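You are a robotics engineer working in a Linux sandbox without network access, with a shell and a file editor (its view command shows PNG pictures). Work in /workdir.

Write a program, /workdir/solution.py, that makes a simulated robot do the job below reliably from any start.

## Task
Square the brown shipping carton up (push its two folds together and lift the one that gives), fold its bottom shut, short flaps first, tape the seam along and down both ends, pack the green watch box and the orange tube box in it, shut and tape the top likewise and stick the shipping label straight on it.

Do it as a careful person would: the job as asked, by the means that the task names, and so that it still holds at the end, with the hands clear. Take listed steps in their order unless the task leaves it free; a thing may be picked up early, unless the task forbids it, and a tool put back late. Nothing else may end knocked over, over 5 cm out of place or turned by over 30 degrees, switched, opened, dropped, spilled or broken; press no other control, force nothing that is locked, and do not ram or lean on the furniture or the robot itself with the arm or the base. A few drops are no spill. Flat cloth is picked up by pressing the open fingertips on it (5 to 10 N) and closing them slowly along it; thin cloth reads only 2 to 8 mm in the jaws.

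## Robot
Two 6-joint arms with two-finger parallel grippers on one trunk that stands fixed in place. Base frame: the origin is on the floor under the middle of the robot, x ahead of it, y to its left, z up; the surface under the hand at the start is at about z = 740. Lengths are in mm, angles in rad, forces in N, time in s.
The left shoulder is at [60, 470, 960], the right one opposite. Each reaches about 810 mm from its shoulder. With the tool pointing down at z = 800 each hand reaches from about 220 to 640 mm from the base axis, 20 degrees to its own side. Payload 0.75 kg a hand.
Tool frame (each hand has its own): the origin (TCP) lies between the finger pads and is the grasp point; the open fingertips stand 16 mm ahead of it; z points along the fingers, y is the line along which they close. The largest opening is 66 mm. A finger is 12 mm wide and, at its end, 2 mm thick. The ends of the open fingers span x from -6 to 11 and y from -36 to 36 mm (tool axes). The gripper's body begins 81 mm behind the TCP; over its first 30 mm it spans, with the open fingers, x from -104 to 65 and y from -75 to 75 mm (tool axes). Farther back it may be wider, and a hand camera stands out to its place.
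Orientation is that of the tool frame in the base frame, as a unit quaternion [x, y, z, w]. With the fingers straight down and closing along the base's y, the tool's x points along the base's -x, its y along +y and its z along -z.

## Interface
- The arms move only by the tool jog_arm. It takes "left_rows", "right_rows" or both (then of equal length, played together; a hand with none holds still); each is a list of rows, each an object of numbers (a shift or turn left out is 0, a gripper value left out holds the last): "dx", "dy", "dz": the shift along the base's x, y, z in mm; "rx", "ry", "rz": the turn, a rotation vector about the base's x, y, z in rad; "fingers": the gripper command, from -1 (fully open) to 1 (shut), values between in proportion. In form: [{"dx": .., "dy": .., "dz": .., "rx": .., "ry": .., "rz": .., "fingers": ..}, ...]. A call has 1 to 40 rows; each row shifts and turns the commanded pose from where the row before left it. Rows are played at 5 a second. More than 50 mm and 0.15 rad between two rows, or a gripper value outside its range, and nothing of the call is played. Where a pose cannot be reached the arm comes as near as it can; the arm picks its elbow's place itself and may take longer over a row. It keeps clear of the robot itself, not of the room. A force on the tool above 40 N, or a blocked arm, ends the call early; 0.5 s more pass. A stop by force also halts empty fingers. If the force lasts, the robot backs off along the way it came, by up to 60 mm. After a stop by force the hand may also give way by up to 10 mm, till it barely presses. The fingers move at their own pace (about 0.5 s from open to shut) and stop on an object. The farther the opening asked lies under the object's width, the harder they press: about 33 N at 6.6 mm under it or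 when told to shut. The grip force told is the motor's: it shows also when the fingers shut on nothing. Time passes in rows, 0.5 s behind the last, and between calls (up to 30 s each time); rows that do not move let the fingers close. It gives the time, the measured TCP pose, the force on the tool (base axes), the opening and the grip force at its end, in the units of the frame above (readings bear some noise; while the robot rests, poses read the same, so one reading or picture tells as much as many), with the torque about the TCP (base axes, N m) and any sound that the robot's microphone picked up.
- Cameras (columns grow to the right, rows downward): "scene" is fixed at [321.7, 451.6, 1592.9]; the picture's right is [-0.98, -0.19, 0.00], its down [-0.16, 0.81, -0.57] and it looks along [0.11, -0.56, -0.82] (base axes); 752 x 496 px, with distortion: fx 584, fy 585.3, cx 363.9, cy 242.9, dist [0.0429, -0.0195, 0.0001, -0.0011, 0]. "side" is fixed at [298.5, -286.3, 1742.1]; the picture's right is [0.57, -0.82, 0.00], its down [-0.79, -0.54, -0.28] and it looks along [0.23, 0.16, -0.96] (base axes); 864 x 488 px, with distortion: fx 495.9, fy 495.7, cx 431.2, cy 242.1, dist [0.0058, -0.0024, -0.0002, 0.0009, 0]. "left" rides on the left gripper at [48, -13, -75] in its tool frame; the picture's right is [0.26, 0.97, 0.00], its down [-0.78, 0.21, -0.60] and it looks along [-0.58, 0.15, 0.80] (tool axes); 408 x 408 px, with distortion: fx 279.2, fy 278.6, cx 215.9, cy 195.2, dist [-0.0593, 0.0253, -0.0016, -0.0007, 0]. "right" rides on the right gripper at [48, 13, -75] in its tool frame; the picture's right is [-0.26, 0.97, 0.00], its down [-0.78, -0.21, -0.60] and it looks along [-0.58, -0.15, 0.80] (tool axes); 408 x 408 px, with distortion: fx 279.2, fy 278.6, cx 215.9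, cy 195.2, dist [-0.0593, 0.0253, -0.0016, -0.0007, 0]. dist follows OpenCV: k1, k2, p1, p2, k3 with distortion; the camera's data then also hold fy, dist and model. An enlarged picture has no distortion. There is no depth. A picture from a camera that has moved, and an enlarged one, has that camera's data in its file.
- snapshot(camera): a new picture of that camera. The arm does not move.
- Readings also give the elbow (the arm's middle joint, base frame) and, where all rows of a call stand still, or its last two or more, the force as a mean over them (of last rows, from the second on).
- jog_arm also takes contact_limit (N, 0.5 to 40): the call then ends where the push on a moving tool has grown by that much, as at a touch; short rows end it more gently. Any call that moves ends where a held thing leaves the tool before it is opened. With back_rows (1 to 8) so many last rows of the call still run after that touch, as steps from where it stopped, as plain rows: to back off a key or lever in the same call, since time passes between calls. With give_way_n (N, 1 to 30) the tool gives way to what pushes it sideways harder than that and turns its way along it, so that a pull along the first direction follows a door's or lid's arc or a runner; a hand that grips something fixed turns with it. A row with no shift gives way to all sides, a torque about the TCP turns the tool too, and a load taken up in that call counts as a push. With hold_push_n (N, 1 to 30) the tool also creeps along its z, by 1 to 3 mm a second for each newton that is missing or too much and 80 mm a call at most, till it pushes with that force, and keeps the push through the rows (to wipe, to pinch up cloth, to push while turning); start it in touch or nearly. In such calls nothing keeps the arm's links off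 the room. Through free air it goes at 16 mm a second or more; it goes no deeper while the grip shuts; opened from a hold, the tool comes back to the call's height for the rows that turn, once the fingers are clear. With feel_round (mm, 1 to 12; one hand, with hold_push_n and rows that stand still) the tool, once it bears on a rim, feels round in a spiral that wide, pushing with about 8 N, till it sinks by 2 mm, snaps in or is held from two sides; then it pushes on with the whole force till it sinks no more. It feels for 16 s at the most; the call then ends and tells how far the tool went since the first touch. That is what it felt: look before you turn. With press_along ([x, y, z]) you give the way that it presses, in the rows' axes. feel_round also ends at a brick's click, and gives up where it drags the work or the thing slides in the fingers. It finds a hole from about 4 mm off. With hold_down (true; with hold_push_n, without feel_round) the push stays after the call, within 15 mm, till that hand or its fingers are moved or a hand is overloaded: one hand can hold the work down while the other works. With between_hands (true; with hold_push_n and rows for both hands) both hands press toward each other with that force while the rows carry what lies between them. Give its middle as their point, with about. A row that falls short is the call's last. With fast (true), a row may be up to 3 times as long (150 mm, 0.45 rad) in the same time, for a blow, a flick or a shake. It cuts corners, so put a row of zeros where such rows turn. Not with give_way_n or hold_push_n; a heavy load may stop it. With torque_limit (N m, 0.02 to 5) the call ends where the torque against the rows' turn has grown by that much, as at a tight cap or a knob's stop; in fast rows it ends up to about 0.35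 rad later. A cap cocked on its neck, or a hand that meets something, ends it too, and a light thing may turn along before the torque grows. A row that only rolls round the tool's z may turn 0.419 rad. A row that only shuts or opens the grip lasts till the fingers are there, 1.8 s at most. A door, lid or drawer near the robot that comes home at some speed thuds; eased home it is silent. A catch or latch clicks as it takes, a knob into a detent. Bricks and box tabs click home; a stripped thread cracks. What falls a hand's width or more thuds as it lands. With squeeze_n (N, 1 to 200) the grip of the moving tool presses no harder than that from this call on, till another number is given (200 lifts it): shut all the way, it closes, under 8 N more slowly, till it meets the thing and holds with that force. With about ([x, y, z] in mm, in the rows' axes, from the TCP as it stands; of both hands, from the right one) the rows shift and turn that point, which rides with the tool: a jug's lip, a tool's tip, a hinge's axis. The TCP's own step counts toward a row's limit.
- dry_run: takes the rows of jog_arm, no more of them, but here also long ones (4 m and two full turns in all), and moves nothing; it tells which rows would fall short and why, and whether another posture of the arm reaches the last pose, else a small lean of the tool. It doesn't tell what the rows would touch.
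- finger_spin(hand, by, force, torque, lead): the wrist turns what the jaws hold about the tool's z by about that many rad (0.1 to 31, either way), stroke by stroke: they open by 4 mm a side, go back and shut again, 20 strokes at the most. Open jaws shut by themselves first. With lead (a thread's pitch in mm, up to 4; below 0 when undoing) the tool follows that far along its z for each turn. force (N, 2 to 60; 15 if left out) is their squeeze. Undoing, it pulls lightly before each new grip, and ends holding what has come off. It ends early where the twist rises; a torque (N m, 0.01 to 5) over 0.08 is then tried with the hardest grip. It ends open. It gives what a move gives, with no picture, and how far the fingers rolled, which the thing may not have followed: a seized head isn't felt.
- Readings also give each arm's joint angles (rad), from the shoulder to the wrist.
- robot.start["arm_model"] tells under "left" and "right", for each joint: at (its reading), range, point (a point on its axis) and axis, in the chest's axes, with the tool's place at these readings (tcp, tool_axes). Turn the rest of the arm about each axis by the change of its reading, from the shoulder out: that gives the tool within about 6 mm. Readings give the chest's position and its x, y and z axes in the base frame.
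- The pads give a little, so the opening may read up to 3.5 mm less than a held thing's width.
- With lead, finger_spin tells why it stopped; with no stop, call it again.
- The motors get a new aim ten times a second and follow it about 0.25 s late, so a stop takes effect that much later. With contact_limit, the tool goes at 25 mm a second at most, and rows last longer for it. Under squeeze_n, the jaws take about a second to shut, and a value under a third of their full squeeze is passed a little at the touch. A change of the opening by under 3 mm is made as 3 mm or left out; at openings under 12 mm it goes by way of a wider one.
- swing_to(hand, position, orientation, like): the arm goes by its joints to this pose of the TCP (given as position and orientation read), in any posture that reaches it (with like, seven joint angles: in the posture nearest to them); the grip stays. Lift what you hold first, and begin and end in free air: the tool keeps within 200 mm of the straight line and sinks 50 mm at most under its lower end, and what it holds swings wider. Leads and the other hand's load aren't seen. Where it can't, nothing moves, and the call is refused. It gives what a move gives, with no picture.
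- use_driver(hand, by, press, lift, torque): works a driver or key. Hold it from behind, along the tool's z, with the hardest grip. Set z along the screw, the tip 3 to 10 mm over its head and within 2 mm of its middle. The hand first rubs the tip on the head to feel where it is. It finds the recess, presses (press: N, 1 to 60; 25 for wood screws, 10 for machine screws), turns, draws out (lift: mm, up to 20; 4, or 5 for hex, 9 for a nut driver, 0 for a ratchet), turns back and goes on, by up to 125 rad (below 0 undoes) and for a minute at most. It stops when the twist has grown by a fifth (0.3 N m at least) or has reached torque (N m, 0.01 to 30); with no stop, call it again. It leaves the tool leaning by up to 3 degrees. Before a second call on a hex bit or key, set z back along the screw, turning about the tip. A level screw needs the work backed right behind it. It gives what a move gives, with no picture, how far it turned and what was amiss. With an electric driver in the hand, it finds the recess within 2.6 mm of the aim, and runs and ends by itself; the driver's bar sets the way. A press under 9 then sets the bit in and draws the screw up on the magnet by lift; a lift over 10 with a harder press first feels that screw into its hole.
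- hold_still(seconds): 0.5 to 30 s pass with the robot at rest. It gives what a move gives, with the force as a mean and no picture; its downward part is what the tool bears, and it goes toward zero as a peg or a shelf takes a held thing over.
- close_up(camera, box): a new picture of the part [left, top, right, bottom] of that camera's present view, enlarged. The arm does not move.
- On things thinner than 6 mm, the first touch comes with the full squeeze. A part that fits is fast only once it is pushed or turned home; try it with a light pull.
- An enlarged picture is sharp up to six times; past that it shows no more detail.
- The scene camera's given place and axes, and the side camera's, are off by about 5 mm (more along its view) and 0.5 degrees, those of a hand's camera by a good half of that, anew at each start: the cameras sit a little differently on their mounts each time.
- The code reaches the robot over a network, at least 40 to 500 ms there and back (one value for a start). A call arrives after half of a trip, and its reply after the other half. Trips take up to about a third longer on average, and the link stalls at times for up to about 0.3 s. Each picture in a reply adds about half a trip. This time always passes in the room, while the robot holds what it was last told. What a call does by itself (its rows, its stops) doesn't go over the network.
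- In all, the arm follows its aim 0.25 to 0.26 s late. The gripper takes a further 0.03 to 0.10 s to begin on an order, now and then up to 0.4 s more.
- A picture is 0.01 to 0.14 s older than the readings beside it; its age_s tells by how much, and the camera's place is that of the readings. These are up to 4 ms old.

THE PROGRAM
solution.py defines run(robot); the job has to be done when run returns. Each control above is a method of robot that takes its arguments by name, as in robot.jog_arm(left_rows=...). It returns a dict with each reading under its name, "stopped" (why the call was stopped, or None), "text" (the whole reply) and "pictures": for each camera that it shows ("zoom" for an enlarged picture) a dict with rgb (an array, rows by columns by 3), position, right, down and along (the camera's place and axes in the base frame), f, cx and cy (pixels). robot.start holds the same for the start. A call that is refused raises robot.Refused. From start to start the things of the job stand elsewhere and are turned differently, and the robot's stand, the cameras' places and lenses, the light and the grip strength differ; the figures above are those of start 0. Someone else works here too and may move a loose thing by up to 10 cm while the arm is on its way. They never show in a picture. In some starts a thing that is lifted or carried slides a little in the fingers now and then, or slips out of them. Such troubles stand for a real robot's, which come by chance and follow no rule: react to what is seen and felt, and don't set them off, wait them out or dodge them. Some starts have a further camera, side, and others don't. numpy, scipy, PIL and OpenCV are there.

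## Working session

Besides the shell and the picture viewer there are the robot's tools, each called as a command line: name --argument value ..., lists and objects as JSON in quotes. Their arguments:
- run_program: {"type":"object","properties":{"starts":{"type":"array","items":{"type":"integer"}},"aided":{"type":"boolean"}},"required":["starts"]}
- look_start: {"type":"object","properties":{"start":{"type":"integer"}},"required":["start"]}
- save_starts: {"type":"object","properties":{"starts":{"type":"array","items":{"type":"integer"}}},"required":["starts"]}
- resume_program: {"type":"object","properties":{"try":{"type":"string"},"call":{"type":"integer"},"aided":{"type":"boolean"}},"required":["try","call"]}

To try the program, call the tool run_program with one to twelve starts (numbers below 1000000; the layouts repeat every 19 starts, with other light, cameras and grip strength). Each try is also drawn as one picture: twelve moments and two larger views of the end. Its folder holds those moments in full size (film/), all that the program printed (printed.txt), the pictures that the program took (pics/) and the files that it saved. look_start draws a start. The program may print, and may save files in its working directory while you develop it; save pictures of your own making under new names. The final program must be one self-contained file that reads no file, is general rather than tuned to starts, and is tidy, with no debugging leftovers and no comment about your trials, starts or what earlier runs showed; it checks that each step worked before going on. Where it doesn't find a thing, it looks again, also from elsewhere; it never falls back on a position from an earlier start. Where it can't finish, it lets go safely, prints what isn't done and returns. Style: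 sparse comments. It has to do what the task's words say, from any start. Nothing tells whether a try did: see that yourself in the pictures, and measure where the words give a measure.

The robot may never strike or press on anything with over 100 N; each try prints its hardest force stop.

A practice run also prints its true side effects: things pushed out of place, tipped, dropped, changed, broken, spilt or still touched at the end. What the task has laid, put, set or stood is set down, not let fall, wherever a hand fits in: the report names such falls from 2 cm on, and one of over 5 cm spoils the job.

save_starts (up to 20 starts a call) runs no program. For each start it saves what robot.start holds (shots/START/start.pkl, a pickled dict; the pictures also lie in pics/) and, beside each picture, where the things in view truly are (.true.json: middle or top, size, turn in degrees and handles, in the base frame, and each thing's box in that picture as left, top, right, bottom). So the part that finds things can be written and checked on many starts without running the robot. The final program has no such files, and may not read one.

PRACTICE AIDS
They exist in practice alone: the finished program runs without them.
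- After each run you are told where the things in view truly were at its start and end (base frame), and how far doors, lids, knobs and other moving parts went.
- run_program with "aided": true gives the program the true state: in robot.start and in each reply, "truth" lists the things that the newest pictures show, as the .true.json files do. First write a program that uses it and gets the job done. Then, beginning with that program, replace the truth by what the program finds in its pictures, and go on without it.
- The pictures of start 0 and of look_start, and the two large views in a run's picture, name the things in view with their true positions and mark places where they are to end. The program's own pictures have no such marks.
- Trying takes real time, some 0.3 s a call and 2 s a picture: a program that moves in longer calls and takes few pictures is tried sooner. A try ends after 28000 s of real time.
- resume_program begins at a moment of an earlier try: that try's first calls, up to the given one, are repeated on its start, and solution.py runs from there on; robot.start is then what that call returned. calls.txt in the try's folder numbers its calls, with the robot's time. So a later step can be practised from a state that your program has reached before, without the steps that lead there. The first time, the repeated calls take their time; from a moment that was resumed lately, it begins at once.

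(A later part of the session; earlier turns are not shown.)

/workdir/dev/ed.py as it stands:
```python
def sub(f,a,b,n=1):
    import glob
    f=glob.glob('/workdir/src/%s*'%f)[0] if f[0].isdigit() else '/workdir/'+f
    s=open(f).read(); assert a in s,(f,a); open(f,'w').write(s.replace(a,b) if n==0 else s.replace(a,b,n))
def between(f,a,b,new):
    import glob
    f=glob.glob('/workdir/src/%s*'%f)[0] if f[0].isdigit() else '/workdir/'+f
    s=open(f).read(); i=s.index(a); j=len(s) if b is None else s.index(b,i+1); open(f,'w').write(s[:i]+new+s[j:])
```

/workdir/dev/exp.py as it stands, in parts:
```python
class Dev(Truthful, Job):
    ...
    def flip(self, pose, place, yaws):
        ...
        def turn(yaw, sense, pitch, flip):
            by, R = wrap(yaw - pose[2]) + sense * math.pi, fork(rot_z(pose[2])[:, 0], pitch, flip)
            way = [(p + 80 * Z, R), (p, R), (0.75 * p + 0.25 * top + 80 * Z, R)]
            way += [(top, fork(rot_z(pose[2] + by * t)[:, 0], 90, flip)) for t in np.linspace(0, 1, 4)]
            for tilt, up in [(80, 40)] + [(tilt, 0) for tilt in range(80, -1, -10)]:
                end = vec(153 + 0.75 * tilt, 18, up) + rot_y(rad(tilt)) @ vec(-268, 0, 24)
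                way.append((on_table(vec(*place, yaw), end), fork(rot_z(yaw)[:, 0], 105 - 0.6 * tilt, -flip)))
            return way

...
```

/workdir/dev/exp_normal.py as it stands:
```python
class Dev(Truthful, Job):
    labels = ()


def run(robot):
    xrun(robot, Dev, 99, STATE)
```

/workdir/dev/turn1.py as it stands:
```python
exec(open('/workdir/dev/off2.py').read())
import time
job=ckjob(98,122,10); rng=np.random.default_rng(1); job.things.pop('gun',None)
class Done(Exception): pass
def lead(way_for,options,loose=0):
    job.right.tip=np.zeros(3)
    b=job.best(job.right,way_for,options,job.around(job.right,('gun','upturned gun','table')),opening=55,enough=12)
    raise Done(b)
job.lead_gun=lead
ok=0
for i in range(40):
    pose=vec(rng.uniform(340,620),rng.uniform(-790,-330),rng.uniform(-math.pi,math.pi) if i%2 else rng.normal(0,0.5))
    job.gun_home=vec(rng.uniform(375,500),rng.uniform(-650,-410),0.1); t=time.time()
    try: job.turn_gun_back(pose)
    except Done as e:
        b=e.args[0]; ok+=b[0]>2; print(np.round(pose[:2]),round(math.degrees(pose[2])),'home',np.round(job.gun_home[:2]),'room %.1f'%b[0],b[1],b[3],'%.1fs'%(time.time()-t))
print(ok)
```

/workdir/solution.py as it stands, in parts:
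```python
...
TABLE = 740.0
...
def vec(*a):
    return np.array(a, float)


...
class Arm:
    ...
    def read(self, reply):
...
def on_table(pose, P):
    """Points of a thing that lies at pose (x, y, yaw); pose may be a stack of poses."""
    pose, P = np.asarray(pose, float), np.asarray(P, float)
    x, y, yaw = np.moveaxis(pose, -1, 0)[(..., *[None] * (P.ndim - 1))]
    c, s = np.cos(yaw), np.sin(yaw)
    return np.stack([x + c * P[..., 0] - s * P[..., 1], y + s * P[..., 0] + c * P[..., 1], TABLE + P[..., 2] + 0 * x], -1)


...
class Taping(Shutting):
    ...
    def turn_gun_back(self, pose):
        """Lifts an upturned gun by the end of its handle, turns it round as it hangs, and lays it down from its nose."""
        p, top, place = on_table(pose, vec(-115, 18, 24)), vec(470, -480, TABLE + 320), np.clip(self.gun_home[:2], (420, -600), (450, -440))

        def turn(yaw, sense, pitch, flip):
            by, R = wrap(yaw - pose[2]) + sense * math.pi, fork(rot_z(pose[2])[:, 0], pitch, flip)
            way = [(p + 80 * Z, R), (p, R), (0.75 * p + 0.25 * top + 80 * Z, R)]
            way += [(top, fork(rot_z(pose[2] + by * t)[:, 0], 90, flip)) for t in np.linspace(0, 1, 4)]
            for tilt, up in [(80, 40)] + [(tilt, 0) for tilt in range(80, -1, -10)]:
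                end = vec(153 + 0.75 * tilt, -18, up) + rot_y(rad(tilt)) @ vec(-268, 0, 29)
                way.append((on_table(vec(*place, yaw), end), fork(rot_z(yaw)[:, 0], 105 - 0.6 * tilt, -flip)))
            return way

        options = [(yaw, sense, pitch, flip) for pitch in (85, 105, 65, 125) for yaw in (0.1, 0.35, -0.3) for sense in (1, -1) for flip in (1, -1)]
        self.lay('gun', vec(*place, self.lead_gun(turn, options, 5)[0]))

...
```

run_program --starts '[120,125]' --aided true

```text
start 120: the program ran to its end; ended at 436 s after 211 calls; force stops 1, the hardest at 40 N; side effects: none; picture: runs/100_start120/film.png
truly, at the start (base frame, mm): brown shipping carton middle [486.0, -38.0, 742.0], turned -92.0 degrees; green watch box middle [337.0, 223.0, 770.0], turned -167.0 degrees; brown shipping carton inside top [439.0, -36.0, 818.0], turned -92.0 degrees; orange tube box middle [499.0, 169.0, 768.0], turned 73.0 degrees; shipping label middle [604.0, 190.0, 815.0], turned -90.0 degrees; order board middle [420.0, 220.0, 744.0], turned -90.0 degrees; label feeder middle [630.0, 190.0, 777.0], turned -90.0 degrees; brown shipping carton front bottom flap middle [394.0, -34.0, 742.0], turned to 0.0 degrees (shut 90.0, open 0.0); brown shipping carton left bottom flap middle [399.0, -4.0, 748.0], turned to 0.0 degrees (shut 90.0, open 0.0); brown shipping carton back bottom flap middle [389.0, -184.0, 751.0], turned to 0.0 degrees (shut 90.0, open 0.0); brown shipping carton left wall middle [487.0, -8.0, 748.0], turned to 2.0 degrees (shut 90.0, open 0.0); brown shipping carton right bottom flap middle [392.0, -214.0, 744.0], turned to -0.0 degrees (shut 90.0, open 0.0); green shorts middle [714.0, 414.0, 773.0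], its own corners (two of the hem, then the upper outer ends) [[704.0, 368.0, 741.0], [834.0, 377.0, 741.0], [833.0, 482.0, 746.0], [684.0, 507.0, 742.0]], the middle of its top edge [790.0, 434.0, 741.0], 18% lying open; brown shipping carton left top flap middle [574.0, -11.0, 748.0], turned to 0.0 degrees (shut 90.0, open 0.0); brown shipping carton back wall middle [480.0, -187.0, 751.0], turned to 178.0 degrees (shut 90.0, open 0.0); brown shipping carton right wall middle [479.0, -218.0, 744.0], turned to 2.0 degrees (shut 90.0, open 0.0)
truly, at the end (base frame, mm): brown shipping carton middle [486.0, -38.0, 742.0], turned -92.0 degrees; green watch box middle [337.0, 223.0, 770.0], turned -167.0 degrees; brown shipping carton inside top [439.0, -36.0, 818.0], turned -92.0 degrees; orange tube box middle [499.0, 169.0, 768.0], turned 73.0 degrees; shipping label middle [604.0, 190.0, 815.0], turned -90.0 degrees; red tape gun middle [498.0, -458.0, 769.0], turned 13.0 degrees; brown shipping carton right wall middle [479.0, -218.0, 744.0], turned to 2.0 degrees (shut 90.0, open 0.0); brown shipping carton right bottom flap middle [392.0, -214.0, 744.0], turned to -0.0 degrees (shut 90.0, open 0.0); brown shipping carton right top flap middle [566.0, -221.0, 744.0], turned to -0.0 degrees (shut 90.0, open 0.0); brown shipping carton back wall middle [480.0, -187.0, 751.0], turned to 178.0 degrees (shut 90.0, open 0.0); brown shipping carton back bottom flap middle [389.0, -184.0, 751.0], turned to 0.0 degrees (shut 90.0, open 0.0); brown shipping carton back top flap middle [571.0, -191.0, 751.0], turned to 0.0 degrees (shut 90.0, open 0.0); yellow t-shirt middle [736.0, -652.0, 772.0], its own corners (two of the hem, then the upper outer ends) [[653.0, -645.0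, 742.0], [731.0, -630.0, 741.0], [751.0, -749.0, 741.0], [674.0, -575.0, 742.0]], the middle of its top edge [827.0, -704.0, 742.0], 18% lying open; order board middle [420.0, 220.0, 744.0], turned -90.0 degrees
truly, parts that move: brown shipping carton front bottom flap turns from 90 (shut) to 0 (open) degrees: 0 at the start, 0 to 0 on the way, 0 at the end; brown shipping carton left bottom flap turns from 90 (shut) to 0 (open) degrees: 0 at the start, 0 to 0 on the way, 0 at the end; brown shipping carton back bottom flap turns from 90 (shut) to 0 (open) degrees: 0 at the start, 0 to 0 on the way, 0 at the end; brown shipping carton left wall turns from 90 (shut) to 0 (open) degrees: 2 at the start, 2 to 2 on the way, 2 at the end; brown shipping carton right bottom flap turns from 90 (shut) to 0 (open) degrees: -0 at the start, -0 to -0 on the way, -0 at the end; brown shipping carton left top flap turns from 90 (shut) to 0 (open) degrees: 0 at the start, 0 to 0 on the way, 0 at the end; brown shipping carton back wall turns from 90 (shut) to 0 (open) degrees: 178 at the start, 178 to 178 on the way, 178 at the end; brown shipping carton right wall turns from 90 (shut) to 0 (open) degrees: 2 at the start, 2 to 2 on the way, 2 at the end

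start 125: the program ran to its end; ended at 399 s after 183 calls; force stops 0; side effects: sale tee was pushed out of place; picture: runs/100_start125/film.png
truly, at the start (base frame, mm): brown shipping carton middle [392.0, -130.0, 742.0], turned -81.0 degrees; green watch box middle [315.0, 183.0, 770.0], turned 113.0 degrees; brown shipping carton inside top [346.0, -137.0, 818.0], turned -81.0 degrees; orange tube box middle [426.0, 151.0, 768.0], turned -100.0 degrees; shipping label middle [511.0, 82.0, 815.0], turned -87.0 degrees; brown shipping carton left wall middle [388.0, -100.0, 748.0], turned to 2.0 degrees (shut 90.0, open 0.0); brown shipping carton back wall middle [415.0, -278.0, 751.0], turned to 178.0 degrees (shut 90.0, open 0.0); brown shipping carton front bottom flap middle [302.0, -144.0, 742.0], turned to 0.0 degrees (shut 90.0, open 0.0); brown shipping carton left bottom flap middle [301.0, -114.0, 748.0], turned to 0.0 degrees (shut 90.0, open 0.0); brown shipping carton back bottom flap middle [325.0, -292.0, 751.0], turned to 0.0 degrees (shut 90.0, open 0.0); brown shipping carton right wall middle [420.0, -308.0, 744.0], turned to 2.0 degrees (shut 90.0, open 0.0); brown shipping carton left top flap middle [474.0, -86.0, 748.0], turned to 0.0 degrees (shut 90.0, open 0.0); brown shipping carton front top flap middle [482.0, -116.0, 742.0], turned to 0.0 degrees (shut 90.0, open 0.0); brown shipping carton back top flap middle [506.0, -264.0, 751.0], turned to 0.0 degrees (shut 90.0, open 0.0); brown shipping carton right bottom flap middle [334.0, -321.0, 744.0], turned to -0.0 degrees (shut 90.0, open 0.0); brown shipping carton right top flap middle [506.0, -294.0, 744.0], turned to -0.0 degrees (shut 90.0, open 0.0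)
truly, at the end (base frame, mm): brown shipping carton middle [392.0, -130.0, 742.0], turned -81.0 degrees; green watch box middle [315.0, 183.0, 770.0], turned 113.0 degrees; brown shipping carton inside top [346.0, -137.0, 818.0], turned -81.0 degrees; orange tube box middle [426.0, 151.0, 768.0], turned -100.0 degrees; shipping label middle [511.0, 82.0, 815.0], turned -87.0 degrees; red tape gun middle [376.0, -549.0, 769.0], turned 6.0 degrees; brown shipping carton right bottom flap middle [334.0, -321.0, 744.0], turned to -0.0 degrees (shut 90.0, open 0.0); brown shipping carton back bottom flap middle [325.0, -292.0, 751.0], turned to 0.0 degrees (shut 90.0, open 0.0); brown shipping carton right wall middle [420.0, -308.0, 744.0], turned to 2.0 degrees (shut 90.0, open 0.0); brown shipping carton back wall middle [415.0, -278.0, 751.0], turned to 178.0 degrees (shut 90.0, open 0.0); brown shipping carton right top flap middle [506.0, -294.0, 744.0], turned to -0.0 degrees (shut 90.0, open 0.0); brown shipping carton back top flap middle [506.0, -264.0, 751.0], turned to 0.0 degrees (shut 90.0, open 0.0); order board middle [346.0, 137.0, 744.0], turned -103.0 degrees; yellow t-shirt middle [666.0, -821.0, 765.0], its own corners (two of the hem, then the upper outer ends) [[572.0, -782.0, 742.0], [655.0, -799.0, 741.0], [650.0, -914.0, 735.0], [631.0, -711.0, 743.0]], the middle of its top edge [751.0, -887.0, 742.0], 21% lying open
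truly, parts that move: brown shipping carton left wall turns from 90 (shut) to 0 (open) degrees: 2 at the start, 2 to 2 on the way, 2 at the end; brown shipping carton back wall turns from 90 (shut) to 0 (open) degrees: 178 at the start, 178 to 178 on the way, 178 at the end; brown shipping carton front bottom flap turns from 90 (shut) to 0 (open) degrees: 0 at the start, 0 to 0 on the way, 0 at the end; brown shipping carton left bottom flap turns from 90 (shut) to 0 (open) degrees: 0 at the start, 0 to 0 on the way, 0 at the end; brown shipping carton back bottom flap turns from 90 (shut) to 0 (open) degrees: 0 at the start, 0 to 0 on the way, 0 at the end; brown shipping carton right wall turns from 90 (shut) to 0 (open) degrees: 2 at the start, 2 to 2 on the way, 2 at the end; brown shipping carton left top flap turns from 90 (shut) to 0 (open) degrees: 0 at the start, 0 to 0 on the way, 0 at the end; brown shipping carton front top flap turns from 90 (shut) to 0 (open) degrees: 0 at the start, 0 to 0 on the way, 0 at the end
```

```bash
cd /workdir; for s in 120 125; do echo "#### $s"; sed -n '/== 1/,$p' runs/100_start$s/log.txt | grep -v "^gun\|hand z\|roller\|MOVED" | cut -c1-170 | head -60; done
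```

```text
#### 120
== 1 flip t=97 calls 45 cpu 12
  match gun     [ 498 -459]   11 views 2 clear 0.63 shown 2.0 like 0.75 err [1 0] 1
  choose right turn room 12.0 (-0.06122721662704089, 1, 85, -1) [-0.12  0.11  2.21  0.07  0.74  2.81]
  NOTE stopped in row 10 (right hand): the force on the tool passed its limit at 40 N (the readings are from after the stop); the commanded pose is now the measured one
  GUN flipped [ 453. -610.  767.] -3 176 t=139 F [-0.  0. -4.] op 55.7
  match upturned gun [ 456 -605]   -4 views 3 clear 0.54 shown 1.3 like 1.00 err [3 2] -0
  choose right turn room 12.0 (0.35, -1, 85, 1) [-0.4   0.06  2.31  0.08  0.7  -0.36]
  GUN turned [ 456. -457.  769.] 20 0 t=190 F [ 0. -0. -2.] op 55.7
  planned [ 450.   -459.38    0.35]
  match gun     [ 458 -458]   20 views 2 clear 0.60 shown 2.0 like 0.57 err [ 2 -1] 0
  match gun     [ 455 -452]   13 views 2 clear 0.41 shown 1.1 like 0.95 err [-1  5] -7
  GUN stowed [ 499. -459.  769.] 11 0 t=235 F [ 3. -2. -3.] op 65.5
  home [ 497.75 -459.38    0.2 ]
  match gun     [ 501 -459]   12 views 2 clear 0.63 shown 2.0 like 0.94 err [ 2 -1] 0
  choose right turn room 12.0 (-1.1737184484610412, 1, 85, -1) [-0.12  0.12  2.2   0.07  0.74  2.8 ]
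  GUN flipped [ 467. -623.  767.] -67 176 t=282 F [-1.  0. -2.] op 55.9
  match upturned gun [ 441 -637]  -16 views 3 clear -0.03 shown 2.0 like -0.16 err [-30 -16] 51
  match upturned gun [ 472 -622]  -66 views 3 clear 0.56 shown 2.0 like 0.99 err [ 1 -1] 1
  choose right turn room 12.0 (0.1, -1, 85, -1) [-0.08  0.29  1.97 -0.07  0.86 -1.99]
  GUN turned [ 446. -460.  769.] 6 0 t=330 F [ 0. -0. -2.] op 55.7
  planned [ 450.   -459.38    0.1 ]
  match gun     [ 449 -460]    7 views 2 clear 0.66 shown 2.0 like 1.00 err [2 0] 1
  match gun     [ 448 -456]   -0 views 2 clear 0.44 shown 1.0 like 0.95 err [2 4] -6
  NOTE stopped in row 10 (right hand): the held thing left the tool; the commanded pose is now the measured one
Trying again to stow: something slipped out of the right hand.
TROUBLE something slipped out of the right hand
trouble    t=359 L [ 299  381 1084] [0 0 0] R [ 585 -500  960] [0 0 2] op 66.0 0.0 lw=2 rw=2 [array([486.5 , -37.83, 742.  ]), -91.87726213639014, 0]
  NOTE right hand out of reach, approached as far as the arm can: row 1 (row 1: the arm can't take that pose from this posture; short by 26.0 mm and 0.157 rad)
  match upturned gun [ 482 -590]  -77 views 3 clear -0.07 shown 2.0 like -0.01 err [  50 -111] -85
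  match upturned gun [ 384 -515] -144 views 3 clear 0.03 shown 1.8 like 0.43 err [-47 -36] -153
  match gun     [ 435 -478]    9 views 3 clear 0.62 shown 1.6 like 1.00 err [4 0] 1
  choose right slide room 12.0 (0, -52, 85, 1) [-0.14  0.11  2.22  0.07  0.74 -0.31]
  match gun     [ 514 -439]    2 views 2 clear 0.63 shown 2.0 like 1.00 err [1 2] 0
  match gun     [ 514 -437]   -5 views 2 clear 0.51 shown 1.0 like 1.00 err [1 3] -6
  GUN stowed [ 499. -458.  769.] 13 0 t=435 F [ 3. -0. -3.] op 65.8
  home [ 497.75 -459.38    0.2 ]
== end t=435 calls 211 cpu 19
#### 125
== 1 flip t=103 calls 47 cpu 12
  match gun     [ 375 -549]    7 views 2 clear 0.63 shown 1.8 like 0.74 err [2 0] 1
  choose right turn room 12.0 (-0.9218110163207264, 1, 105, 1) [-0.43  0.03  2.35 -0.07  0.98 -0.37]
  GUN flipped [ 473. -605.  767.] -52 176 t=149 F [-0. -0. -2.] op 55.9
  match upturned gun [ 474 -606]  -52 views 3 clear 0.59 shown 2.3 like 0.91 err [ 2 -1] -0
  choose right turn room 12.0 (0.35, -1, 85, 1) [-0.09  0.21  2.08 -0.01  0.78  0.95]
  GUN turned [ 433. -545.  769.] 21 0 t=197 F [-1. -0. -3.] op 55.7
  planned [ 420.   -549.38    0.35]
  match gun     [ 435 -544]   21 views 3 clear 0.64 shown 2.3 like 0.96 err [2 1] 0
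  match gun     [ 434 -544]   18 views 3 clear 0.66 shown 1.0 like 1.00 err [0 1] -3
  GUN stowed [ 375. -547.  769.] 8 0 t=240 F [ 2. -2. -3.] op 65.5
  home [ 374.75 -549.38    0.11]
  match gun     [ 378 -546]    8 views 2 clear 0.61 shown 1.8 like 0.98 err [3 1] 0
  choose right turn room 10.7 (-1.1483246898292196, 1, 85, 1) [-0.58 -0.14  2.53  0.17  0.68 -0.72]
  GUN flipped [ 464. -590.  767.] -66 176 t=291 F [ 0.  0. -3.] op 55.7
  match upturned gun [ 467 -589]  -64 views 3 clear 0.52 shown 2.0 like 1.00 err [ 0 -2] 2
  choose right turn room 12.0 (0.1, -1, 85, -1) [-0.01  0.26  2.01 -0.02  0.83 -1.89]
  GUN turned [ 421. -548.  769.] 6 0 t=335 F [-0.  1. -2.] op 55.7
  planned [ 420.   -549.38    0.1 ]
  match gun     [ 422 -548]    7 views 3 clear 0.66 shown 2.2 like 1.00 err [1 1] 1
  choose right slide room 12.0 (0, -52, 85, 1) [-0.38  0.12  2.21  0.14  0.74 -0.47]
  match gun     [ 518 -522]   -1 views 3 clear 0.64 shown 2.6 like 1.00 err [1 1] -1
  match gun     [ 518 -522]    1 views 3 clear 0.68 shown 1.0 like 1.00 err [1 0] 1
  GUN stowed [ 376. -549.  769.] 6 0 t=398 F [ 2. -3. -2.] op 66.0
  home [ 374.75 -549.38    0.11]
== end t=398 calls 183 cpu 17
```

```bash
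cd /workdir; python3 - <<'P'
exec(open('dev/ed.py').read())
sub('70',"""        p, top, place = on_table(pose, vec(-115, 18, 24)), vec(470, -480, TABLE + 320), np.clip(self.gun_home[:2], (420, -600), (450, -440))
""","""        p, top, place = on_table(pose, vec(-115, 18, 25)), vec(470, -480, TABLE + 320), (465, np.clip(self.gun_home[1], -590, -450))
""")
sub('70',"for tilt, up in [(80, 40)] + [(tilt, 0) for tilt in range(80, -1, -10)]:","for tilt, up in zip((80, *range(80, -1, -10)), (40, 0, 0, 0, 0, 0, 0, 3, 3, 3)):")
P
python3 dev/turn1.py | tail -1; cp dev/exp_normal.py dev/exp.py; cp -r src src_101; python3 dev/final.py; cp solution.py clean_101.py; wc solution.py; grep -n "note\|print" solution.py
```

```text
39
2589 lines
longest [144, 144, 144, 145, 145, 146, 146, 146, 146, 147, 147, 150]
  2588  16804 128464 solution.py
825:    """Its top is printed: half in its colour, half in white."""
2560:                    print('Trying again to %s: %s.' % (name, trouble))
2586:            print('Stopped: %s. Not done: %s.' % (why, '; '.join(name for name, _ in steps[i:])))
2588:    print('The carton is packed, taped and labelled.')
```

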